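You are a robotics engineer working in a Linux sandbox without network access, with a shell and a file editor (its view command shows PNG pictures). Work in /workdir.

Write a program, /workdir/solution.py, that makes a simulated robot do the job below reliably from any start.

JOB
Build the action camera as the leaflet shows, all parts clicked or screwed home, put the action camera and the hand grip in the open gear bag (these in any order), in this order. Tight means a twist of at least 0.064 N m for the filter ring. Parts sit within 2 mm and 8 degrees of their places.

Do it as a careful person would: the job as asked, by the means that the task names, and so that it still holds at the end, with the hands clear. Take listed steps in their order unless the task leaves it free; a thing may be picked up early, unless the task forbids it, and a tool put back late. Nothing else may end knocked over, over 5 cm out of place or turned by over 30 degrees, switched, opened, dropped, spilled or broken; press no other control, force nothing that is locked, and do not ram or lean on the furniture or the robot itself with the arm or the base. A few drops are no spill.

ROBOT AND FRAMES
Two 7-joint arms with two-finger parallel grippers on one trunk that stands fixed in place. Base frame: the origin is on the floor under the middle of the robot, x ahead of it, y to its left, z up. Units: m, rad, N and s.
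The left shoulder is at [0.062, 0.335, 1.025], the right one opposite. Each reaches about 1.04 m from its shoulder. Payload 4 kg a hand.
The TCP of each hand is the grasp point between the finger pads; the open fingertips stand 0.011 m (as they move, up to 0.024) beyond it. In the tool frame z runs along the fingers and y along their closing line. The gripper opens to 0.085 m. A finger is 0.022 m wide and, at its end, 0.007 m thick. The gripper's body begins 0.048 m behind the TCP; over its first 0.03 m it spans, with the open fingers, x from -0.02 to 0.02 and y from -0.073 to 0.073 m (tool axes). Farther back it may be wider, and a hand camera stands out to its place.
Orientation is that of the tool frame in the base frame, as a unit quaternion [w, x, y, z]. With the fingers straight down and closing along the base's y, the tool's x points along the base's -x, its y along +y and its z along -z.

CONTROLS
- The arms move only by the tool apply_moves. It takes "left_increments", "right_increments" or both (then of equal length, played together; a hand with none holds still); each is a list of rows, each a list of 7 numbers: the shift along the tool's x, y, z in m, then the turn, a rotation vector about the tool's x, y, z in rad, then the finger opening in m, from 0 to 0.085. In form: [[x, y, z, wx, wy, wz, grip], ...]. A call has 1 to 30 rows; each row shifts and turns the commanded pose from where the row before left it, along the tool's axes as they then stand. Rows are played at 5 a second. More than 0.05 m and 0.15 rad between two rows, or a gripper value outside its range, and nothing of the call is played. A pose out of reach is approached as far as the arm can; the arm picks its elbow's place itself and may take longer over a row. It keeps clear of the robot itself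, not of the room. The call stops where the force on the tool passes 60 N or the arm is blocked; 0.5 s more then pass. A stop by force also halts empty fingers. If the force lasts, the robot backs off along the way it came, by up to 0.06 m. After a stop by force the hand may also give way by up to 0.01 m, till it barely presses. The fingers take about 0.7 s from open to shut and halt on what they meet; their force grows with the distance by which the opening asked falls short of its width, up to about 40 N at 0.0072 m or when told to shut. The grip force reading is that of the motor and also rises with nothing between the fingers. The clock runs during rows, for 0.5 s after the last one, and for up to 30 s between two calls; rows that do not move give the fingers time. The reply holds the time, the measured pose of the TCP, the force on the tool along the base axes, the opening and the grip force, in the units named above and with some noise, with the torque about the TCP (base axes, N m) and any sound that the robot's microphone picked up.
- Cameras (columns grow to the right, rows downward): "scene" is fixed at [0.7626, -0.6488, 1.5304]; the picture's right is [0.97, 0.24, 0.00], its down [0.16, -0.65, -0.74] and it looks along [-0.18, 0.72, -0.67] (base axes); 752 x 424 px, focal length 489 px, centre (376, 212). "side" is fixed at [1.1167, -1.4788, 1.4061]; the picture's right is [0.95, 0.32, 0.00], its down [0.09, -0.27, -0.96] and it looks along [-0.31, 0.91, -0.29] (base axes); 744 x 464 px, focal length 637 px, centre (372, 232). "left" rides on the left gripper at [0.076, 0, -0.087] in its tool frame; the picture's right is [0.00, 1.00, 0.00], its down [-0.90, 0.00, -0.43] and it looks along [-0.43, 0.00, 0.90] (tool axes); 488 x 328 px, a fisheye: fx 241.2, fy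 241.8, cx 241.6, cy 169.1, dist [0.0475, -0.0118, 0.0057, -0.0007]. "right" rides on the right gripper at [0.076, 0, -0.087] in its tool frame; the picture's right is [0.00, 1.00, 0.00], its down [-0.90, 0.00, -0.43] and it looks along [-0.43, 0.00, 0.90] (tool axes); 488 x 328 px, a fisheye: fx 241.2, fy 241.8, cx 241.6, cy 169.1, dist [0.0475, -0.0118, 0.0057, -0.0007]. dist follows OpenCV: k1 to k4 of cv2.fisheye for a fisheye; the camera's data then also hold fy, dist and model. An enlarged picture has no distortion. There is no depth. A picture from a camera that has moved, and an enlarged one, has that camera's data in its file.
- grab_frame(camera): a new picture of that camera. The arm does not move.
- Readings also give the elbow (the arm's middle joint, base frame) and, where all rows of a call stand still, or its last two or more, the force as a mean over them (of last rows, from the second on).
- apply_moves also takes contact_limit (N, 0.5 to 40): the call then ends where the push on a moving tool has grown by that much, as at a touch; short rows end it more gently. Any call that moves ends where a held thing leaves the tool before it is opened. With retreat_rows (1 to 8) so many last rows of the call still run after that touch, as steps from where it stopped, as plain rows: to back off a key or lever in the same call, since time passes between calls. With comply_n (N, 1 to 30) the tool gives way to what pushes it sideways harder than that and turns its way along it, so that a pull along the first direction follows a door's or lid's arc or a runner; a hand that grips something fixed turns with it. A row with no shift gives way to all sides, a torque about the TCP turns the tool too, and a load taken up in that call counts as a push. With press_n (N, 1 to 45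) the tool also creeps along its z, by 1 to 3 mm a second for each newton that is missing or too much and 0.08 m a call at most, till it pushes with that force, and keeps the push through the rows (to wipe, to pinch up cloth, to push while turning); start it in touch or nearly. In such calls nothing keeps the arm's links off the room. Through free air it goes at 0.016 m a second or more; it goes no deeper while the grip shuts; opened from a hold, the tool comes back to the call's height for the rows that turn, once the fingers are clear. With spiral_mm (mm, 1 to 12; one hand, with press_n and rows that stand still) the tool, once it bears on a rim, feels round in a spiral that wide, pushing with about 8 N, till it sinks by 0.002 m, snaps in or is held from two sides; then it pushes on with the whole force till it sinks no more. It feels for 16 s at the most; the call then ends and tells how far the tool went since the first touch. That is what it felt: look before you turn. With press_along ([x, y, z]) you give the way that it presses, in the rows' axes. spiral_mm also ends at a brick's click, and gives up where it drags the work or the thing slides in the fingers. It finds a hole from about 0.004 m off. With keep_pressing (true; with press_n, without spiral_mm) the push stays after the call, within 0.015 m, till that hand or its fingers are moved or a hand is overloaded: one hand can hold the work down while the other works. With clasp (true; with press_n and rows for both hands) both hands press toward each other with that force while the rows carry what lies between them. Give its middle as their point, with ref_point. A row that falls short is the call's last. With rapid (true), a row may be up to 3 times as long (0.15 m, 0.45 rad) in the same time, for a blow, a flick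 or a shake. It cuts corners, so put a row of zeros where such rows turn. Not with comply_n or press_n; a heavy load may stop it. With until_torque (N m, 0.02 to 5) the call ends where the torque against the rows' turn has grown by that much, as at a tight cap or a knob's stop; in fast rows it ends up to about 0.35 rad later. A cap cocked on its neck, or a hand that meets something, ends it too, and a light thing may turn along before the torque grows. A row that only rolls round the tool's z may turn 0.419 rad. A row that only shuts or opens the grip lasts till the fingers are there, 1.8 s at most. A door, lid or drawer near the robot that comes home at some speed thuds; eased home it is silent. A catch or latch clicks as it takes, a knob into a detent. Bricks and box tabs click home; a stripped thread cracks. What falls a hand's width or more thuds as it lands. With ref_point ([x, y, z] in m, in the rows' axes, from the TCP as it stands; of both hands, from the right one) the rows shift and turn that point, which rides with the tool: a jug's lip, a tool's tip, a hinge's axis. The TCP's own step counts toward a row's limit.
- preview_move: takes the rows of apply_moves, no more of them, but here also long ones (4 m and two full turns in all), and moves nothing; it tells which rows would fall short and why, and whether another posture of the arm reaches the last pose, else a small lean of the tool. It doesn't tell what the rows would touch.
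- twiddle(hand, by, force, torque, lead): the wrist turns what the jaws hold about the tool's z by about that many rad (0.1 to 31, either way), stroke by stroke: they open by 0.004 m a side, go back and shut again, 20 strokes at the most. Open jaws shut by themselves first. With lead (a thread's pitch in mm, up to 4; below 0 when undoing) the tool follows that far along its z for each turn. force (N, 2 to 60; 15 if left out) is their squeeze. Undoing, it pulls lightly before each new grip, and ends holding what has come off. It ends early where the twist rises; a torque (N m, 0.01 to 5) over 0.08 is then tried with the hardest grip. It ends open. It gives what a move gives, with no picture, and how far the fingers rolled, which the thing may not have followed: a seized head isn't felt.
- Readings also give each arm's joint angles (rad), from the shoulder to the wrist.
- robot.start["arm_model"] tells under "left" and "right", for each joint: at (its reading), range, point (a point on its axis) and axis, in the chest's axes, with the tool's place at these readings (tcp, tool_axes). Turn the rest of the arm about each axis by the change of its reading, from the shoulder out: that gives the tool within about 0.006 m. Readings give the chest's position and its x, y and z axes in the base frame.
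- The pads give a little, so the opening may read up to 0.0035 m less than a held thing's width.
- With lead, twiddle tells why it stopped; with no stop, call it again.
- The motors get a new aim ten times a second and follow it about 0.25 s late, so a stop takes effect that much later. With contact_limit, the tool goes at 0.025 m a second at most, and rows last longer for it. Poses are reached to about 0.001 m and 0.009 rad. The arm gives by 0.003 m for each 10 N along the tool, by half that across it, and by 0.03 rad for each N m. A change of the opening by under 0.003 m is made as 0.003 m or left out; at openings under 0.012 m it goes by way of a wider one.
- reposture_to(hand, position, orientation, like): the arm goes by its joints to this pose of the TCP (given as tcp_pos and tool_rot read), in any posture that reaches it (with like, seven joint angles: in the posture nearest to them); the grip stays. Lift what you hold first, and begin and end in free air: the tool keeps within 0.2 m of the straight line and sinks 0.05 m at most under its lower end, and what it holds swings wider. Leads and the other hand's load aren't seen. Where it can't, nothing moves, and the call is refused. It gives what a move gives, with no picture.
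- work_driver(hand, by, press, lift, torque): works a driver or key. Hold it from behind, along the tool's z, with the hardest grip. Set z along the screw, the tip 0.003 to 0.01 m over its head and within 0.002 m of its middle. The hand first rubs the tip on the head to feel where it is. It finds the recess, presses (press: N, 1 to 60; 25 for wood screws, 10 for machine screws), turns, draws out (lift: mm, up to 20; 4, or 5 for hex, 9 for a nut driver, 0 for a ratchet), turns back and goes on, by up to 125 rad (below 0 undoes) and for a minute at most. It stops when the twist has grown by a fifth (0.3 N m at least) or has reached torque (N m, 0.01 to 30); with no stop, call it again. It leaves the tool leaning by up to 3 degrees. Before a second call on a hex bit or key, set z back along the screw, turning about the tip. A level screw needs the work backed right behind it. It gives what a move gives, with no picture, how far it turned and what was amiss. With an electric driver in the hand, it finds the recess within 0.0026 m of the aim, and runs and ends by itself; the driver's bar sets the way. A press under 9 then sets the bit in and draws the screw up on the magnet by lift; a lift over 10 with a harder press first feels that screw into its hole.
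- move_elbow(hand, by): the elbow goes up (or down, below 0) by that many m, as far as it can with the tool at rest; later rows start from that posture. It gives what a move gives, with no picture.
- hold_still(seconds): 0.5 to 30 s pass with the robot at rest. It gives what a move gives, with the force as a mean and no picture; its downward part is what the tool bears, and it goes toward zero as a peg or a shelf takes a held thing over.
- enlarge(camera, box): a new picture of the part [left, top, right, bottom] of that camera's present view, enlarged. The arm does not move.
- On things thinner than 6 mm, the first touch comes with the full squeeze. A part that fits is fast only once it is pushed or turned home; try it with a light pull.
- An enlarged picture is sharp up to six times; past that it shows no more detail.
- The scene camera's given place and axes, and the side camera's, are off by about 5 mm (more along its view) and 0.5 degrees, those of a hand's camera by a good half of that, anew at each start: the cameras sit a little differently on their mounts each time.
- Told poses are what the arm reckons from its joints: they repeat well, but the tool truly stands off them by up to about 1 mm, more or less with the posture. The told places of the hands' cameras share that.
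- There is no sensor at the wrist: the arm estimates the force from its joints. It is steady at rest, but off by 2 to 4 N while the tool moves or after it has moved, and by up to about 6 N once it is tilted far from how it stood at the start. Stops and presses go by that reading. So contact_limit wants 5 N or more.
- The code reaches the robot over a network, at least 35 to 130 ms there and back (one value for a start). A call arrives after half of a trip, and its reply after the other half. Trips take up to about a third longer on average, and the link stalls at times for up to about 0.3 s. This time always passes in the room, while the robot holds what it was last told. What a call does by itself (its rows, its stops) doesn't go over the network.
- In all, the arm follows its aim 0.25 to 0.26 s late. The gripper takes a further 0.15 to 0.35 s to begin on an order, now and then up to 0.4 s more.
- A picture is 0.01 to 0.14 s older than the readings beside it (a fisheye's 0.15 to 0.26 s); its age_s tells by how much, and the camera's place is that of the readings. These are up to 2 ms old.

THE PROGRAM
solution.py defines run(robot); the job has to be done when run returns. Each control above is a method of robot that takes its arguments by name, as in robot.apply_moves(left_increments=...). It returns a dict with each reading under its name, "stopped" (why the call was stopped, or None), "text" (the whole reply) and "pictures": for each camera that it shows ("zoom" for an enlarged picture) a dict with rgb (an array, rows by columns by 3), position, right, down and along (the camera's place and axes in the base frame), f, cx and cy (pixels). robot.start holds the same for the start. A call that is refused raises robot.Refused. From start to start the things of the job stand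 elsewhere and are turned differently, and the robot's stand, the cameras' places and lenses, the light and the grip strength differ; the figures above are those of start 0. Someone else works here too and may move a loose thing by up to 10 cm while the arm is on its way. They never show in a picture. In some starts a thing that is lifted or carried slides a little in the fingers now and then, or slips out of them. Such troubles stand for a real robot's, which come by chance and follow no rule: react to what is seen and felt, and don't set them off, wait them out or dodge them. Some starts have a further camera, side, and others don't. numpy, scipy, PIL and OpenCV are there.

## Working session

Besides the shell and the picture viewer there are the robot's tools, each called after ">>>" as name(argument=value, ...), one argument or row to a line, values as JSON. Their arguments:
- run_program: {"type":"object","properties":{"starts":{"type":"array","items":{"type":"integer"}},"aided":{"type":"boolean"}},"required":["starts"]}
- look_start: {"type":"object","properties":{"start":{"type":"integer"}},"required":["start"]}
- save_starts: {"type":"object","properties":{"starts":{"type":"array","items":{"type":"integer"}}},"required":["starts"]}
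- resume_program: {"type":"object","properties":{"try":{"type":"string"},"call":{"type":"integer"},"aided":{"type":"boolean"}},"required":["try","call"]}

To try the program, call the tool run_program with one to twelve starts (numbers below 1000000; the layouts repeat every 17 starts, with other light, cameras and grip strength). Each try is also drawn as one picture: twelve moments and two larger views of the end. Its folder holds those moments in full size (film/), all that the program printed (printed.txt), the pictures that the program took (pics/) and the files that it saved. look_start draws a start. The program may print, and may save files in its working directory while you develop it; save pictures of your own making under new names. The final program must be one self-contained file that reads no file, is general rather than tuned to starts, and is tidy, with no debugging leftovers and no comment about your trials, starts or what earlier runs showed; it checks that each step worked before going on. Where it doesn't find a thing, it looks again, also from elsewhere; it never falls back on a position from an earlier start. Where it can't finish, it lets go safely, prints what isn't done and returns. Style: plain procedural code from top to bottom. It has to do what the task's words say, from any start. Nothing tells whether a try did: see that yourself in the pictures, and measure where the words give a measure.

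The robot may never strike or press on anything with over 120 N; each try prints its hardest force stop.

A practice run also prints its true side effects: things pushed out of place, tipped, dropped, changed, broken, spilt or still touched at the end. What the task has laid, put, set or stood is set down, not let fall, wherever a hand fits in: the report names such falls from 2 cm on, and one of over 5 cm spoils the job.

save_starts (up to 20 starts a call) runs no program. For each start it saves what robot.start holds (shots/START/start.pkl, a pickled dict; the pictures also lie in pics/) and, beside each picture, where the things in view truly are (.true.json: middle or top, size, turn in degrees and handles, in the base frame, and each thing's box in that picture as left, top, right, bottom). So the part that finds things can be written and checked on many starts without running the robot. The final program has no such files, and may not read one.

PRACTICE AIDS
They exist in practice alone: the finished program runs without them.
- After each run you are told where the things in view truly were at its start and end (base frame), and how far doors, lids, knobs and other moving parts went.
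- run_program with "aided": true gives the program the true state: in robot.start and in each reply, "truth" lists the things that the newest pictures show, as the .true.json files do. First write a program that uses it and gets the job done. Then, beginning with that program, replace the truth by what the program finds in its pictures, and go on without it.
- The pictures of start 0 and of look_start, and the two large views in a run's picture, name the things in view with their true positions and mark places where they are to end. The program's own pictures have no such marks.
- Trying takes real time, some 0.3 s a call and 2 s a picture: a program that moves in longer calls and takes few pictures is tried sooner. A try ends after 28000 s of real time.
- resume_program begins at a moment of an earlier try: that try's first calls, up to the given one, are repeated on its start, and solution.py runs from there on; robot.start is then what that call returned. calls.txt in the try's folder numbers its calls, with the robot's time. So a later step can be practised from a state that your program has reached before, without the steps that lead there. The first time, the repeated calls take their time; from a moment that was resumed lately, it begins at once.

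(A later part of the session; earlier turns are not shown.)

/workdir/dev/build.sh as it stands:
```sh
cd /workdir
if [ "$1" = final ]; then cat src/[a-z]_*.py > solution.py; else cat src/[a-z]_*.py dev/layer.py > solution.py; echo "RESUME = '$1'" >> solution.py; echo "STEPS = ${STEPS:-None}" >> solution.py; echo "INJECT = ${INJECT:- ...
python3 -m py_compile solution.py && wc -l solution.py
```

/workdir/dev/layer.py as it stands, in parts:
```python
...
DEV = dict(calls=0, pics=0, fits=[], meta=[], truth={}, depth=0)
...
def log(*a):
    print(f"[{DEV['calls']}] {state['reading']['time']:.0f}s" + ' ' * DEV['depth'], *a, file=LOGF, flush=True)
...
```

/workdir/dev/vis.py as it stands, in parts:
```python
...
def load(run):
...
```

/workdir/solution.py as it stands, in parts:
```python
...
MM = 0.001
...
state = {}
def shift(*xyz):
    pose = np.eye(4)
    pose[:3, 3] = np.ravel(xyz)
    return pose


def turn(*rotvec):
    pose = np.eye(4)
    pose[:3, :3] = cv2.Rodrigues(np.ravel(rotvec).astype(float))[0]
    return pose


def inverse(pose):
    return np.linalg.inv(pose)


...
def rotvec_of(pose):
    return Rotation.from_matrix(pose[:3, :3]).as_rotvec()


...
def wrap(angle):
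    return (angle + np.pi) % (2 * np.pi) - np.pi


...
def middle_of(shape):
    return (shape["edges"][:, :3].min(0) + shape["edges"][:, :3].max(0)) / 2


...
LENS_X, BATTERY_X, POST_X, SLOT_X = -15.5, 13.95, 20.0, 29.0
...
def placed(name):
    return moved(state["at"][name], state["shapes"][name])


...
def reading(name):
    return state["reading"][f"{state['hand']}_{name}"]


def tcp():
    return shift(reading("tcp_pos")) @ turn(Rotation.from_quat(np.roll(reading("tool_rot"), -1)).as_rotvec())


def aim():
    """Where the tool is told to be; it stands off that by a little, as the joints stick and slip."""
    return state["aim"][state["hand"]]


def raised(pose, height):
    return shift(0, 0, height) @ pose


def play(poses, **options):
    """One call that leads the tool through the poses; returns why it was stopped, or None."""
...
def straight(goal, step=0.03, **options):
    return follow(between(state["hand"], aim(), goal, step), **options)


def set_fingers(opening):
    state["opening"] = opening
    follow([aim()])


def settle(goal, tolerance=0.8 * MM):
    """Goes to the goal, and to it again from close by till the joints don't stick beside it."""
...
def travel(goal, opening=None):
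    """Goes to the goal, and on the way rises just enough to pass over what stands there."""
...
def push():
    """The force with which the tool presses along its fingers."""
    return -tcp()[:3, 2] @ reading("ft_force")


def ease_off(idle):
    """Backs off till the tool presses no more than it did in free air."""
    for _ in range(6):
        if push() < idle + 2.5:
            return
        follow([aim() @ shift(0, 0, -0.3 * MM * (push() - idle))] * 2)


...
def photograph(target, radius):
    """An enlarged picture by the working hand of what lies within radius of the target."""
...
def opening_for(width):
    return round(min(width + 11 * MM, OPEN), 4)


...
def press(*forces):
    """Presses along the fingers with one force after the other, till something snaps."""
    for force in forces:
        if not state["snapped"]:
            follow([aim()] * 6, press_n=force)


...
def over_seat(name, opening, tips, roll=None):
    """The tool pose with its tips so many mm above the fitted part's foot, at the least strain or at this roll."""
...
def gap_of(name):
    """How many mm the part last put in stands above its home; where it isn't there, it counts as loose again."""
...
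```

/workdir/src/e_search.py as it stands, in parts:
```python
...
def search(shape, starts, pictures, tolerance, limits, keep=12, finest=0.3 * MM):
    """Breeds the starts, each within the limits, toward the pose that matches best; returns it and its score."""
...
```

```bash
cd /workdir; ls runs/032_start142 runs/032_start142/film; cat dev/twists.py; grep -h "press 15" runs/027_start12[13]/log.txt | head -40
```

```text
runs/032_start142:
calls.txt
film
film.png
pics
printed.txt
solution.py

runs/032_start142/film:
00_0s.png
01_29s.png
02_73s.png
03_120s.png
04_154s.png
05_203s.png
06_296s.png
07_396s.png
08_491s.png
09_605s.png
10_790s.png
11_937s.png
import glob,re,sys,numpy as np
rows=[]
for d in sorted(sum([glob.glob(f'/workdir/runs/{b}_*') for b in sys.argv[1:]],[])):
    L=open(d+'/log.txt').read().split('\n'); on=False; zs=[]; turns=[]; gap=None; tw=[]
    for l in L:
        if '> screw_home' in l: on=True; zs=[]; turns=[]
        elif re.search(r's +> ',l): on=False
        if not on: continue
        m=re.search(r'gap_of filter ring = (\S+)',l)
        if m: gap=float(m.group(1))
        m=re.search(r'press 15 <[^,]*,[^,]*,(\S+) ',l)
        if m: zs.append(float(m.group(1)))
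        m=re.search(r'body_turn \S+ (\S+) = (\S+)',l)
        if m: turns.append((float(m.group(1)),float(m.group(2))))
        if ' twist filter' in l:
            tw.append((gap,turns[0][0],np.round(zs[0]-np.array(zs[1:]),1).tolist(),[round(t[1],2) for t in turns])); zs=[]; turns=[]
    rows+= [(d.split('/')[-1],i,len(tw),*t) for i,t in enumerate(tw)]
free=[r for r in rows if r[4]>1 and r[3]>1.4]
print('free: n',len(free),'sink after each stroke, max',[max(r[5][k] for r in free if len(r[5])>k) for k in range(3)],'median',[np.median([r[5][k] for r in free if len(r[5])>k]) for k in range(3)])
print('short strokes (sink,turn):',' '.join(f"{r[5][0]}/{r[6][0]}" for r in rows if r[4]<1))
for r in rows:
    if r[4]>1 and max(r[5])>3.5 and max(r[6])<0.15: print(r)
[331] 609s   press 15 <350.5,-52.0,809.6 y93.0 t0.1> F [-2.3, 1.2, 14.7] Tz 0.05 w 0.028 
[332] 612s   press 15 <351.0,-52.9,808.8 y-4.7 t0.4> F [-0.6, 1.2, 13.7] Tz -0.03 w 0.028 
[334] 616s   press 15 <351.2,-53.5,807.7 y-102.0 t0.3> F [-0.1, -0.6, 16.2] Tz -0.04 w 0.028 
[336] 619s   press 15 <350.9,-53.7,806.9 y160.3 t0.5> F [-0.8, 1.5, 15.7] Tz -0.07 w 0.028 
[351] 642s   press 15 <351.2,-52.6,809.0 y92.8 t0.3> F [-2.6, 3.4, 13.3] Tz 0.04 w 0.0288 
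[352] 645s   press 15 <351.5,-53.4,807.9 y-4.2 t0.2> F [-3.6, 3.2, 13.3] Tz 0.06 w 0.0285 
[354] 649s   press 15 <352.3,-54.3,805.9 y-101.7 t0.2> F [-0.6, 1.9, 15.6] Tz -0.12 w 0.028 
[356] 652s   press 15 <352.3,-54.4,805.1 y160.7 t0.2> F [1.6, 0.7, 15.0] Tz 0.03 w 0.028 
[371] 676s   press 15 <353.1,-53.8,808.8 y92.8 t0.2> F [-1.6, 1.0, 13.9] Tz 0.03 w 0.0288 
[372] 679s   press 15 <353.1,-53.7,806.2 y-4.8 t0.3> F [-2.5, 1.5, 12.7] Tz 0.0 w 0.028 
[374] 683s   press 15 <354.1,-53.9,805.1 y-101.9 t0.4> F [0.0, -0.5, 15.2] Tz -0.06 w 0.028 
[376] 686s   press 15 <354.1,-55.2,804.1 y160.5 t0.7> F [-0.1, -1.2, 14.8] Tz 0.08 w 0.028 
[391] 710s   press 15 <352.5,-54.0,810.3 y92.9 t0.2> F [-2.0, 1.1, 14.3] Tz -0.09 w 0.0288 
[392] 713s   press 15 <352.8,-53.9,809.1 y-4.5 t0.0> F [-1.0, 2.3, 14.2] Tz -0.08 w 0.0285 
[394] 716s   press 15 <352.8,-55.6,806.6 y-101.8 t0.7> F [-0.9, -0.8, 14.3] Tz 0.01 w 0.0285 
[408] 732s   press 15 <352.0,-54.6,809.1 y-36.4 t0.0> F [-2.1, 3.3, 14.7] Tz -0.01 w 0.028 
[409] 736s   press 15 <352.7,-57.3,803.8 y-70.0 t0.7> F [-0.9, -0.6, 16.4] Tz 0.02 w 0.0288 
[259] 494s   press 15 <533.9,-81.6,809.4 y174.3 t0.4> F [-3.5, -1.6, 14.7] Tz 0.0 w 0.0288 
[260] 498s   press 15 <534.6,-81.3,809.1 y77.2 t0.1> F [-1.8, -0.7, 14.9] Tz 0.0 w 0.0288 
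[262] 501s   press 15 <535.1,-80.7,808.3 y-20.4 t0.3> F [-2.1, -0.1, 13.8] Tz 0.1 w 0.0288 
[264] 505s   press 15 <535.8,-80.5,807.8 y-117.6 t0.5> F [0.2, 0.0, 14.9] Tz 0.08 w 0.0288 
[279] 528s   press 15 <533.7,-81.7,809.5 y174.0 t0.3> F [-2.5, -1.7, 14.5] Tz -0.03 w 0.0288 
[280] 531s   press 15 <534.7,-80.8,808.8 y77.1 t0.2> F [-2.5, -1.2, 14.3] Tz 0.09 w 0.0288 
[282] 535s   press 15 <535.4,-81.0,808.3 y-20.7 t0.5> F [-0.2, -1.3, 14.3] Tz 0.02 w 0.0288 
[284] 539s   press 15 <535.5,-80.9,807.9 y-117.7 t0.5> F [-3.0, -0.6, 15.5] Tz 0.06 w 0.0288 
[300] 563s   press 15 <535.2,-80.0,810.0 y174.3 t0.1> F [-4.6, -1.5, 14.4] Tz 0.03 w 0.0288 
[301] 566s   press 15 <536.2,-79.1,809.3 y76.9 t0.5> F [-2.1, -1.5, 14.8] Tz 0.08 w 0.0284 
[303] 570s   press 15 <537.3,-79.3,808.5 y-20.4 t0.3> F [-4.0, 0.0, 15.0] Tz 0.04 w 0.0284 
[305] 574s   press 15 <537.1,-78.9,808.0 y-117.7 t0.5> F [-3.7, 0.0, 14.4] Tz 0.07 w 0.028 
[323] 600s   press 15 <535.4,-79.1,809.6 y174.7 t0.4> F [-2.8, -2.5, 15.3] Tz 0.07 w 0.0284 
[324] 603s   press 15 <535.8,-78.4,808.7 y77.1 t0.8> F [-3.0, 0.0, 14.3] Tz 0.13 w 0.028 
[326] 607s   press 15 <536.5,-77.7,808.4 y-20.1 t0.6> F [-2.7, -1.4, 14.6] Tz 0.06 w 0.028 
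[328] 610s   press 15 <536.9,-77.7,807.6 y-117.1 t0.6> F [-1.6, 0.0, 15.5] Tz 0.28 w 0.0284 
[342] 630s   press 15 <535.8,-79.6,809.2 y45.5 t0.4> F [-3.6, -2.6, 15.3] Tz 0.2 w 0.0288 
[343] 633s   press 15 <536.6,-77.7,807.1 y11.8 t0.5> F [-2.5, -0.8, 17.9] Tz 0.23 w 0.0284 
```

View /workdir/runs/032_start142/film.png

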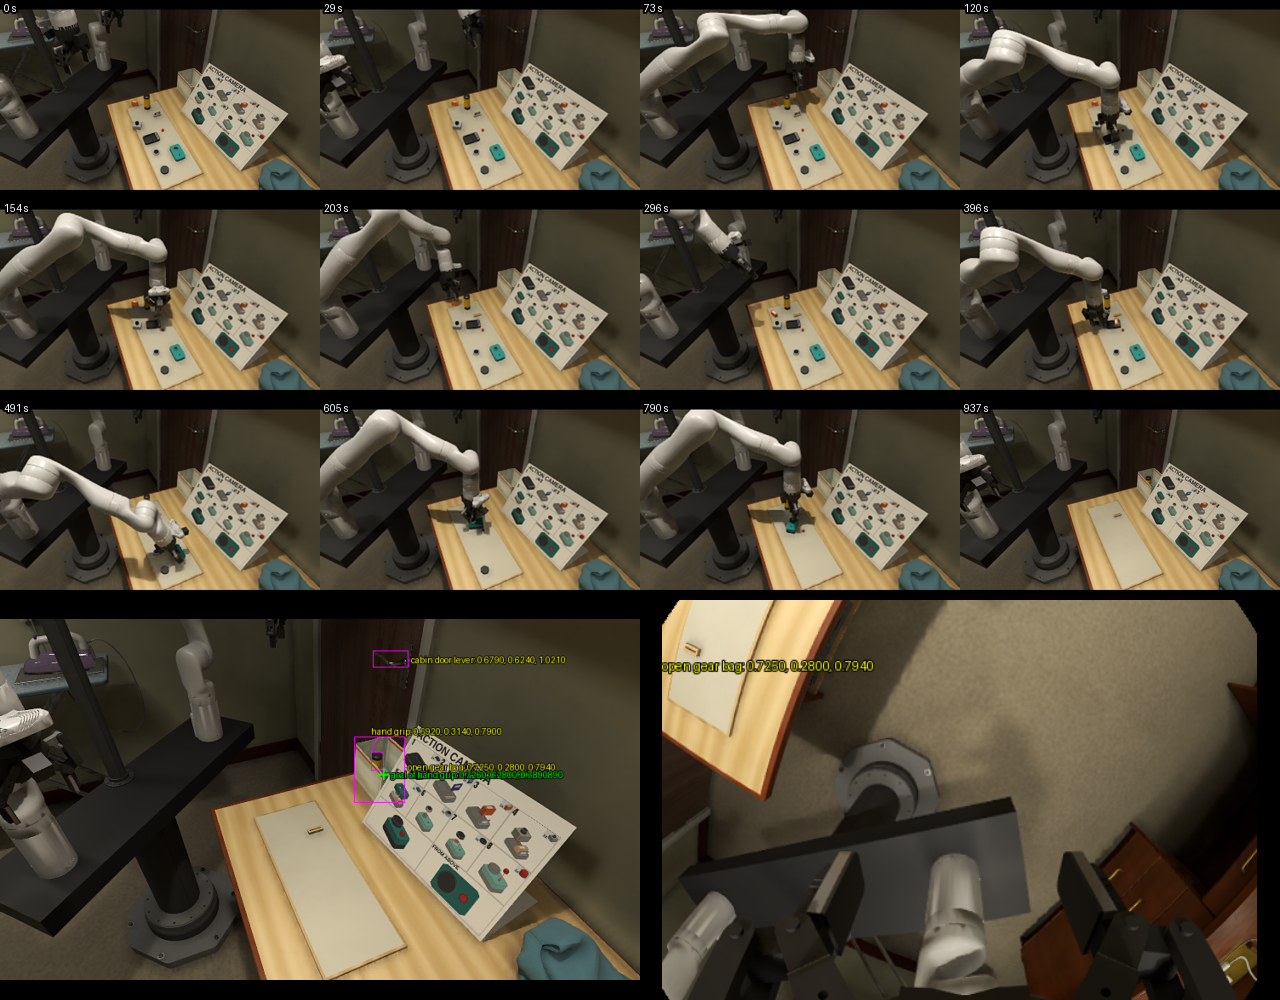

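```bash
cd /workdir; cat > dev/tight.py <<'E'
import glob,re,sys,pickle,numpy as np
for d in sorted(sum([glob.glob(f'/workdir/runs/{b}_*') for b in sys.argv[1:]],[])):
    try: meta,_=pickle.load(open(d+'/fits.pkl','rb'))
    except Exception: continue
    M={m['n']:m for m in meta}
    L=open(d+'/log.txt').read().split('\n'); on=False; out=[]; tz=[]; zs=[]; cur=[]
    def rel(n):
        t=M[n]['truth']
        if 'filter ring' not in t or 'action camera' not in t: return None
        return (t['filter ring']['yaw']-t['action camera']['yaw'])
    tw=[]
    for l in L:
        if '> screw_home' in l: on=True; tw=[]; cur=[]; tz=[]; zs=[]
        elif re.search(r's +> ',l): on=False
        if not on: continue
        m=re.search(r'press 15 <[^,]*,[^,]*,(\S+) .*Tz (\S+)',l)
        if m: zs.append(float(m.group(1))); tz.append(float(m.group(2)))
        m=re.search(r'body_turn pic(\d+) (\S+) = (\S+)',l)
        if m:
            n=int(m.group(1)); a,b=rel(n-1),rel(n)
            cur.append((float(m.group(2)),float(m.group(3)),None if a is None or b is None else round((a-b+180)%360-180,1),round(zs[0]-zs[-1],1),tz[-1]))
        if ' twist filter' in l: tw.append(cur); cur=[]; tz=[]; zs=[]
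    if tw: print(d.split('/')[-1], ' | '.join(' '.join(f"r{c[2]} b{c[1]:.2f} s{c[3]} T{c[4]};" for c in t) for t in tw[-2:]))
E
python3 dev/tight.py 025 026 027
```

```text
027_start119 r70.0 b0.45 s1.2 T-0.12; | r1.0 b0.25 s4.0 T0.11;
027_start121 r98.0 b0.01 s1.2 T-0.08; r93.0 b0.15 s3.7 T0.01; | r2.0 b0.26 s5.3 T0.02;
027_start123 r100.0 b0.01 s0.9 T0.13; r97.0 b0.01 s1.2 T0.06; r16.0 b1.40 s2.0 T0.28; | r1.0 b0.36 s2.1 T0.23;
027_start124 r97.0 b0.01 s0.8 T-0.07; r98.0 b0.01 s1.2 T-0.05; r14.0 b1.42 s1.9 T0.08; | r0.0 b0.52 s0.8 T0.12;
027_start125 r103.0 b0.01 s2.3 T0.03; r91.0 b0.11 s3.5 T0.31; r1.0 b1.64 s5.1 T0.33; | r0.0 b0.25 s5.0 T0.25;
027_start126 r104.0 b-0.01 s1.7 T-0.01; r93.0 b0.06 s3.4 T0.0; r0.0 b1.66 s6.0 T0.19; | r0.0 b0.31 s4.4 T0.22;
027_start127 r96.0 b0.00 s0.7 T0.07; r96.0 b0.01 s1.5 T0.17; r17.0 b1.28 s2.7 T0.22; | r0.0 b0.37 s1.2 T0.25;
027_start128 r0.0 b1.03 s6.1 T0.35; | r0.0 b0.23 s4.6 T0.15;
027_start129 r97.0 b0.02 s0.7 T-0.15; r96.0 b-0.01 s1.0 T-0.13; r11.0 b1.20 s4.4 T0.05; | r0.0 b0.35 s2.3 T0.15;
027_start130 r96.0 b0.01 s0.8 T-0.1; r95.0 b0.02 s1.1 T0.02; r11.0 b1.35 s2.8 T0.13; | r0.0 b0.35 s2.1 T0.13;
```

```bash
cd /workdir; STEPS=5 sh dev/build.sh; cat >> solution.py <<'E'
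def rel_yaw():
    photograph(middle_of(placed("body")), 0.055)
    t = DEV['truth']; return t['filter ring']['yaw'], t['action camera']['yaw']
def gauge():
    name, width = 'filter ring', 28.8 * MM
    for limit in (0.07, 0.1, 0.14, 0.2, 0.3, 5, 0.07, 0.1):
        travel(over_seat(name, width, 35, 0), opening_for(width)); gap_of(name)
        tool = over_seat(name, width, 5.5, 0)
        straight(raised(tool, 0.02)); straight(raised(tool, 3 * MM), 5 * MM, contact_limit=8); settle(tool)
        idle, state['snapped'] = push(), False
        set_fingers(0); press(15)
        r0, b0 = rel_yaw(); t0 = tcp(); T0 = reading('ft_torque')[2]
        stopped = play([aim() @ turn(0, 0, -a) for a in np.linspace(0, 0.3, 16)[1:]], press_n=15, until_torque=limit)
        T1 = reading('ft_torque')[2]; turned = np.degrees(rotvec_of(inverse(t0) @ tcp())[2])
        ease_off(idle); set_fingers(opening_for(width)); straight(raised(aim(), 0.03), 0.01)
        r1, b1 = rel_yaw()
        print(f"undo limit {limit}: hand {turned:.1f} deg, ring on body {wrap(np.radians(r1-b1-r0+b0))*57.3:.0f}, body {b1-b0:.0f}, Tz {T0}->{T1}, stopped: {stopped and stopped[:50]}")
        lens = shift(LENS_X * MM, 0, 0); state['at']['body'] = state['at']['body'] @ lens @ turn(0, 0, np.radians(b1 - b0)) @ inverse(lens)
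_work5 = work
def work(steps):
    left = _work5(steps); gauge(); return left
E
python3 -m py_compile solution.py
```

```text
2016 solution.py
```

>>> run_program(
  starts=[121,124,134,139],
  aided=true,
)

```text
start 121: the program ran to its end; ended at 669 s after 413 calls; force stops 0; side effects: none; picture: runs/033_start121/film.png
truly, at the start (base frame, m): action camera middle [0.362, -0.054, 0.756], turned -18.0 degrees; memory card middle [0.445, 0.08, 0.761], turned -90.0 degrees; camera battery middle [0.392, 0.087, 0.761], turned 6.0 degrees; lens module middle [0.476, 0.023, 0.767], turned 171.0 degrees; front cover middle [0.417, -0.207, 0.76], turned 95.0 degrees; filter ring middle [0.34, -0.175, 0.754], turned 20.0 degrees; lens cap middle [0.413, -0.132, 0.754], turned 87.0 degrees; shutter cap middle [0.431, -0.035, 0.753], turned 165.0 degrees; open gear bag middle [0.71, 0.185, 0.794]; hand grip middle [0.55, 0.129, 0.789], turned 17.0 degrees
truly, at the end (base frame, m): action camera middle [0.366, -0.071, 0.756], turned -46.0 degrees; memory card middle [0.385, -0.091, 0.765], turned -46.0 degrees; camera battery middle [0.375, -0.081, 0.765], turned -46.0 degrees; lens module middle [0.355, -0.06, 0.771], turned 133.0 degrees; front cover middle [0.366, -0.071, 0.774], turned -46.0 degrees; filter ring middle [0.355, -0.06, 0.786], turned 86.0 degrees; lens cap middle [0.414, -0.133, 0.754], turned 87.0 degrees; shutter cap middle [0.432, -0.036, 0.753], turned 165.0 degrees; open gear bag middle [0.71, 0.185, 0.794]; hand grip middle [0.55, 0.129, 0.789], turned 17.0 degrees
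truly, parts that move: cabin door lever turns from 0 (shut) to 40 (open) degrees: -0 at the start, -0 to -0 on the way, -0 at the end
undo limit 0.07: hand -0.1 deg, ring on body 2, body -1, Tz -0.14->-0.12, stopped: stopped in row 2 (left hand): the torque grew by t
undo limit 0.1: hand -0.7 deg, ring on body 1, body 0, Tz -0.08->-0.04, stopped: stopped in row 3 (left hand): the torque grew by t
undo limit 0.14: hand -9.8 deg, ring on body 9, body 1, Tz -0.13->-0.11, stopped: stopped in row 10 (left hand): the torque grew by 
undo limit 0.2: hand -17.3 deg, ring on body 10, body 1, Tz -0.12->-0.18, stopped: None
undo limit 0.3: hand -17.4 deg, ring on body 17, body 1, Tz -0.08->-0.05, stopped: None
undo limit 5: hand -17.6 deg, ring on body 14, body 1, Tz 0.02->-0.01, stopped: None
undo limit 0.07: hand -17.4 deg, ring on body 16, body 1, Tz -0.04->-0.03, stopped: None
undo limit 0.1: hand -1.8 deg, ring on body 1, body 0, Tz 0.02->-0.06, stopped: stopped in row 3 (left hand): the torque grew by t
done
calls 413 pics 91 time 669.2 cpu 83 rss 235

start 124: the program ran to its end; ended at 814 s after 452 calls; force stops 0; side effects: none; picture: runs/033_start124/film.png
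truly, at the start (base frame, m): action camera middle [0.443, -0.03, 0.756], turned 178.0 degrees; memory card middle [0.448, 0.079, 0.761], turned -88.0 degrees; camera battery middle [0.475, 0.127, 0.761], turned -155.0 degrees; lens module middle [0.299, 0.032, 0.764], turned -78.0 degrees; front cover middle [0.44, -0.126, 0.76], turned 154.0 degrees; filter ring middle [0.36, -0.138, 0.754], turned -88.0 degrees; lens cap middle [0.388, -0.228, 0.754], turned -111.0 degrees; shutter cap middle [0.349, -0.081, 0.753], turned 122.0 degrees; open gear bag middle [0.71, 0.185, 0.794]; hand grip middle [0.414, 0.19, 0.798], turned -123.0 degrees; camera leaflet middle [0.657, -0.134, 0.873], turned -95.0 degrees; small work board middle [0.407, -0.052, 0.749], turned -88.0 degrees
truly, at the end (base frame, m): action camera middle [0.481, -0.003, 0.756], turned 86.0 degrees; memory card middle [0.483, 0.026, 0.765], turned -95.0 degrees; camera battery middle [0.482, 0.011, 0.765], turned 85.0 degrees; lens module middle [0.48, -0.018, 0.771], turned 85.0 degrees; front cover middle [0.481, -0.003, 0.774], turned 86.0 degrees; filter ring middle [0.48, -0.018, 0.786], turned -112.0 degrees; lens cap middle [0.389, -0.227, 0.754], turned -111.0 degrees; shutter cap middle [0.35, -0.08, 0.753], turned 122.0 degrees; open gear bag middle [0.71, 0.185, 0.794]; hand grip middle [0.415, 0.191, 0.798], turned -123.0 degrees
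truly, parts that move: cabin door lever turns from 0 (shut) to 40 (open) degrees: -0 at the start, -0 to -0 on the way, -0 at the end
filter ring: the filter ring slipped out of the fingers
undo limit 0.07: hand 0.0 deg, ring on body 0, body -1, Tz -0.05->-0.06, stopped: stopped in row 2 (right hand): the torque grew by 
undo limit 0.1: hand -0.5 deg, ring on body 0, body 0, Tz 0.06->-0.08, stopped: stopped in row 3 (right hand): the torque grew by 
undo limit 0.14: hand -12.6 deg, ring on body 11, body 1, Tz -0.01->-0.09, stopped: stopped in row 13 (right hand): the torque grew by
undo limit 0.2: hand -16.9 deg, ring on body 17, body 1, Tz -0.01->0.0, stopped: None
undo limit 0.3: hand -17.4 deg, ring on body 17, body 0, Tz -0.09->0.04, stopped: None
undo limit 5: hand -17.2 deg, ring on body 16, body 1, Tz 0.0->-0.01, stopped: None
undo limit 0.07: hand -17.4 deg, ring on body 16, body 1, Tz 0.02->-0.01, stopped: None
undo limit 0.1: hand -10.2 deg, ring on body 9, body 1, Tz 0.06->-0.01, stopped: stopped in row 10 (right hand): the torque grew by
done
calls 452 pics 106 time 814.2 cpu 117 rss 259

start 134: the program ran to its end; ended at 656 s after 409 calls; force stops 0; side effects: none; picture: runs/033_start134/film.png
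truly, at the start (base frame, m): action camera middle [0.544, -0.144, 0.756], turned 59.0 degrees; memory card middle [0.576, -0.018, 0.761], turned -45.0 degrees; camera battery middle [0.419, -0.095, 0.752], turned 73.0 degrees; lens module middle [0.677, -0.116, 0.767], turned 69.0 degrees; front cover middle [0.728, -0.197, 0.76], turned 59.0 degrees; filter ring middle [0.661, -0.237, 0.754], turned -45.0 degrees; lens cap middle [0.746, -0.299, 0.754], turned -103.0 degrees; shutter cap middle [0.617, -0.127, 0.753], turned -38.0 degrees; open gear bag middle [0.69, 0.244, 0.794]; hand grip middle [0.505, 0.107, 0.789], turned 81.0 degrees; small work board middle [0.636, -0.141, 0.749], turned -45.0 degrees
truly, at the end (base frame, m): action camera middle [0.5, -0.053, 0.756], turned -19.0 degrees; memory card middle [0.528, -0.062, 0.765], turned -18.0 degrees; camera battery middle [0.514, -0.057, 0.765], turned -19.0 degrees; lens module middle [0.486, -0.048, 0.771], turned -19.0 degrees; front cover middle [0.5, -0.053, 0.774], turned -18.0 degrees; filter ring middle [0.486, -0.048, 0.786], turned 25.0 degrees; lens cap middle [0.747, -0.299, 0.754], turned -104.0 degrees; shutter cap middle [0.618, -0.126, 0.753], turned -38.0 degrees; open gear bag middle [0.69, 0.244, 0.794]; hand grip middle [0.505, 0.107, 0.789], turned 81.0 degrees; cabin door lever middle [0.644, 0.589, 1.021], turned to -0.0 degrees (shut 0.0, open 40.0); cabin door middle [0.439, 0.793, 0.999], turned to 0.0 degrees (shut 0.0, open 100.0)
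truly, parts that move: cabin door lever turns from 0 (shut) to 40 (open) degrees: -0 at the start, -0 to -0 on the way, -0 at the end; cabin door turns from 0 (shut) to 100 (open) degrees: 0 at the start, 0 to 0 on the way, 0 at the end
undo limit 0.07: hand -1.2 deg, ring on body 1, body 0, Tz 0.04->-0.1, stopped: stopped in row 3 (right hand): the torque grew by 
undo limit 0.1: hand -17.2 deg, ring on body 14, body 1, Tz -0.14->-0.12, stopped: None
undo limit 0.14: hand -1.1 deg, ring on body 1, body 0, Tz 0.09->-0.05, stopped: stopped in row 3 (right hand): the torque grew by 
undo limit 0.2: hand -17.4 deg, ring on body 17, body 1, Tz -0.16->-0.19, stopped: None
undo limit 0.3: hand -16.9 deg, ring on body 17, body -2, Tz -0.03->-0.05, stopped: None
undo limit 5: hand -17.0 deg, ring on body 18, body 0, Tz 0.06->-0.05, stopped: None
undo limit 0.07: hand -17.3 deg, ring on body 17, body -1, Tz -0.11->-0.12, stopped: None
undo limit 0.1: hand -17.3 deg, ring on body 19, body -1, Tz -0.01->-0.1, stopped: stopped in row 15 (right hand): the torque grew by
done
calls 409 pics 89 time 656.1 cpu 80 rss 238

start 139: the program ran to its end; ended at 923 s after 489 calls; force stops 0; side effects: none; picture: runs/033_start139/film.png
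truly, at the start (base frame, m): action camera middle [0.651, -0.074, 0.756], turned -71.0 degrees; memory card middle [0.58, 0.053, 0.761], turned -46.0 degrees; camera battery middle [0.465, 0.065, 0.761], turned 126.0 degrees; lens module middle [0.584, -0.001, 0.767], turned 13.0 degrees; front cover middle [0.732, -0.127, 0.76], turned 19.0 degrees; filter ring middle [0.663, -0.167, 0.754], turned -46.0 degrees; lens cap middle [0.727, -0.233, 0.754], turned -46.0 degrees; shutter cap middle [0.568, -0.093, 0.753], turned 102.0 degrees; open gear bag middle [0.69, 0.315, 0.794]; hand grip middle [0.423, 0.126, 0.789], turned 1.0 degrees
truly, at the end (base frame, m): action camera middle [0.661, -0.053, 0.756], turned -152.0 degrees; memory card middle [0.635, -0.067, 0.765], turned -153.0 degrees; camera battery middle [0.649, -0.06, 0.765], turned 28.0 degrees; lens module middle [0.674, -0.046, 0.771], turned 28.0 degrees; front cover middle [0.661, -0.053, 0.774], turned -151.0 degrees; filter ring middle [0.674, -0.046, 0.786], turned -14.0 degrees; lens cap middle [0.728, -0.233, 0.754], turned -46.0 degrees; shutter cap middle [0.569, -0.093, 0.753], turned 102.0 degrees; open gear bag middle [0.69, 0.315, 0.794]; hand grip middle [0.423, 0.126, 0.789], turned 1.0 degrees; cabin door lever middle [0.644, 0.66, 1.021], turned to -0.0 degrees (shut 0.0, open 40.0)
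truly, parts that move: cabin door lever turns from 0 (shut) to 40 (open) degrees: -0 at the start, -0 to -0 on the way, -0 at the end
lens module: the lens module slipped out of the fingers
filter ring: the filter ring slipped out of the fingers
undo limit 0.07: hand -1.3 deg, ring on body 1, body -1, Tz -0.07->-0.12, stopped: stopped in row 3 (right hand): the torque grew by 
undo limit 0.1: hand -9.1 deg, ring on body 3, body 2, Tz -0.06->0.14, stopped: stopped in row 10 (right hand): the torque grew by
undo limit 0.14: hand -17.3 deg, ring on body 15, body 3, Tz -0.09->-0.07, stopped: None
undo limit 0.2: hand -14.8 deg, ring on body 3, body 2, Tz 0.08->-0.18, stopped: stopped in row 14 (right hand): the torque grew by
undo limit 0.3: hand -16.9 deg, ring on body 14, body 1, Tz 0.13->-0.01, stopped: None
undo limit 5: hand -16.8 deg, ring on body 16, body 0, Tz -0.12->-0.07, stopped: None
undo limit 0.07: hand -16.8 deg, ring on body 16, body 1, Tz -0.05->-0.12, stopped: stopped in row 15 (right hand): the torque grew by
undo limit 0.1: hand -3.5 deg, ring on body 2, body 1, Tz 0.07->0.1, stopped: stopped in row 5 (right hand): the torque grew by 
done
calls 489 pics 107 time 923.4 cpu 141 rss 293
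```

```bash
cd /workdir; sh dev/build.sh final; cat > dev/tight2.py <<'E'
import glob,re,sys,pickle,numpy as np
free=[];prove=[];slid=[]
for d in sorted(glob.glob('/workdir/runs/0[123]*_*')):
    try: L=open(d+'/log.txt').read().split('\n')
    except Exception: continue
    on=False; tz=[]; zs=[]; last=None; gap=9
    for l in L:
        if '> screw_home' in l: on=True; tz=[]; zs=[]
        elif re.search(r's +> ',l): on=False
        if not on: continue
        m=re.search(r'gap_of filter ring = (\S+)',l)
        if m: gap=float(m.group(1))
        m=re.search(r'press 15 <[^,]*,[^,]*,(\S+) .*Tz (\S+)',l)
        if m: zs.append(float(m.group(1))); tz.append(float(m.group(2)))
        m=re.search(r'body_turn pic(\d+) (\S+) = (\S+)',l)
        if m and tz:
            most,b=float(m.group(2)),float(m.group(3))
            if most>1 and abs(b)<0.03 and gap>1.4: free.append(tz[-1])
            if most<1 and b>0.15: prove.append(tz[-1])
            elif most<1: slid.append(tz[-1])
            last=int(m.group(1))
        if ' twist filter' in l: tz=[]; zs=[]
    if last and d.split('/')[-1][:3] in ('024','025','027'):
        try: meta,_=pickle.load(open(d+'/fits.pkl','rb'))
        except Exception: continue
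        r=[round(m['truth']['filter ring']['yaw']-m['truth']['action camera']['yaw'])%360 for m in meta if m['n']>=last and 'filter ring' in m['truth']]
        if r: print(d.split('/')[-1],r)
for n,v in (('free',free),('proving, body turned',prove),('proving, fingers slid',slid)):
    if v: print(n,len(v),'mean %.3f sd %.3f se %.3f'%(np.mean(v),np.std(v),np.std(v)/len(v)**.5))
E
python3 dev/tight2.py
```

```text
1893 solution.py
027_start119 [93, 94, 94, 94, 94, 94, 94, 94, 94, 94, 94, 94, 94, 93, 93, 93, 93, 93, 93, 93, 93, 93, 93, 93, 93]
027_start121 [66, 67, 67, 67, 67, 67, 67, 67, 67, 67, 67, 67, 67, 67, 67, 67, 67, 67, 67, 67, 67, 67, 67, 67, 67, 67, 67, 67, 67, 67, 67, 67, 67, 67, 67, 67, 67]
027_start123 [286, 287, 287, 287, 287, 287, 287, 287, 287, 287, 287, 287, 287, 287, 287, 287, 287, 287, 287, 287, 287, 287, 287, 287, 287, 287, 287, 287, 287, 287, 287, 287, 286, 287, 287, 287, 287, 287, 287, 287, 287, 287, 287, 287, 287, 287, 287, 287, 287, 286, 286, 286, 286, 286, 286, 286, 286]
027_start124 [108, 107, 107, 107, 107, 108, 108, 108, 108, 108, 108, 108, 107, 107, 107, 107, 107, 107, 108, 108, 108, 108, 108, 108, 108, 108, 108, 108, 108, 108, 108, 108, 108, 108, 108, 108, 108, 108, 108, 108, 108]
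027_start125 [302, 302, 302, 302, 302, 302, 302, 302, 302, 302, 302, 302, 302, 302, 302, 302, 302, 302, 301, 301, 301, 301, 301, 301, 301, 301, 301, 301, 301, 301, 301, 301, 301, 301, 301, 301, 301, 301, 301, 301, 301, 301, 301, 301, 301, 301, 301, 301, 301, 301, 301, 301, 301, 301, 301]
027_start126 [243, 243, 243, 243, 243, 243, 243, 243, 243, 243, 243, 243, 243, 243, 243, 243, 243, 243, 243, 243, 243, 243, 243, 243, 243, 243, 243, 243, 243, 243, 243, 243, 243, 243, 243, 243, 243, 243, 243, 243, 243, 243, 243, 243, 243, 243, 243, 243, 243, 243, 243, 243, 243, 243, 243, 243, 243, 243, 243, 243, 243, 243, 243, 243, 243, 243, 243, 243, 243, 243, 243, 243, 243, 243, 243, 243, 243, 243, 243, 243, 243, 243, 243, 243, 243, 243, 243, 243, 243, 243, 243, 243, 243, 243, 243, 243, 243, 243, 243, 243, 243, 243, 243, 243, 243, 243, 243, 243, 243, 243, 243, 243, 243, 243, 243, 243, 243, 243, 243, 243, 243, 243, 243, 243, 243, 243, 243, 243, 243, 243, 243, 243, 243, 243, 243, 243, 243, 243, 243, 243, 243, 243, 243, 243, 243, 243, 243, 243, 243, 243, 243, 243, 243, 243, 243, 243, 243, 243, 243, 243, 243, 243, 243, 243, 243, 243, 243, 243, 243, 243, 243, 243, 243, 243, 243, 243, 243, 243, 243, 243, 243, 243, 243, 243, 243, 243, 243, 243, 243, 243, 243, 243, 243, 243, 243, 243, 243, 243, 243, 243, 243, 243, 243, 243, 243, 243, 243, 243, 243, 243, 243, 243, 243, 243, 243, 243, 243, 243, 243, 243, 243, 243, 243, 243, 243, 243, 243, 243, 243, 243, 243, 243, 243, 243, 243, 243, 243, 243, 243, 243, 243, 243, 243, 243, 243, 243, 243, 243, 243, 243, 243, 243, 243, 243, 243, 243, 243, 243, 243, 243, 243, 243, 243, 243, 243, 243, 243, 243, 243, 243, 243, 243, 243, 243, 243, 243, 243, 243, 243, 243, 243, 243, 243, 243, 243, 243, 243, 243, 243, 243, 243, 243, 243, 243, 243, 243, 243, 243, 243, 243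, 243, 243, 243, 243]
027_start127 [109, 109, 109, 109, 109, 109, 109, 110, 109, 109, 109, 109, 109, 109, 109, 109, 109, 109, 109, 109, 109, 109, 109, 109, 109, 109, 109, 109, 109, 109, 109, 109, 109, 109, 109, 109, 109, 109, 109, 109, 109, 109, 109, 109, 109, 109, 109, 109, 109, 109, 109, 109, 109, 109, 109, 109, 109, 109, 109, 109, 109, 109, 109, 109, 109, 109, 109, 109, 109, 109, 109, 109, 109, 109, 109, 109, 109, 109, 109, 109, 109, 109, 109, 109, 109, 109, 109, 109]
027_start128 [197, 197, 197, 197, 197, 197, 197, 197, 197, 197, 197, 197, 197, 197, 197, 197, 197, 197, 197, 197, 197, 197, 197, 197, 197, 198, 198, 198, 198, 198, 198, 198, 198, 198, 198, 198, 198, 198, 198, 198, 198, 198, 198, 198, 198, 198, 198, 198, 198, 198, 198, 198, 198, 198, 198, 198, 198, 198, 198, 198, 198, 197, 197, 197, 197, 197, 198, 198, 198, 198, 198, 198, 198, 198, 198]
027_start129 [196, 195, 195, 195, 195, 195, 195, 195, 195, 195, 195, 195, 195, 195, 196, 196, 196, 196, 196, 196, 196, 196, 196, 196, 196, 196, 196, 196, 196, 196, 196, 196, 196, 196, 196, 196, 196, 196, 196, 196, 196, 196, 196, 196, 196, 196, 196, 196, 196, 196, 196, 196, 196, 196, 196, 196, 196, 196, 196, 196, 196, 196, 196, 196, 196, 196, 196, 196, 196, 196, 196, 196, 196, 196, 196, 196, 196, 196, 196]
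027_start130 [47, 47, 47, 47, 47, 47, 47, 48, 48, 48, 48, 48, 48, 48, 48, 48, 48, 48, 48, 48, 48, 48, 48, 48, 48, 48, 48, 48, 48, 47, 47, 47, 47, 47, 47, 47, 47, 47]
free 263 mean 0.026 sd 0.101 se 0.006
proving, body turned 38 mean 0.199 sd 0.093 se 0.015
proving, fingers slid 4 mean 0.200 sd 0.181 se 0.090
```

```bash
cd /workdir; cmp solution.py /tmp/final_032.py && echo same
```

```text
same
```

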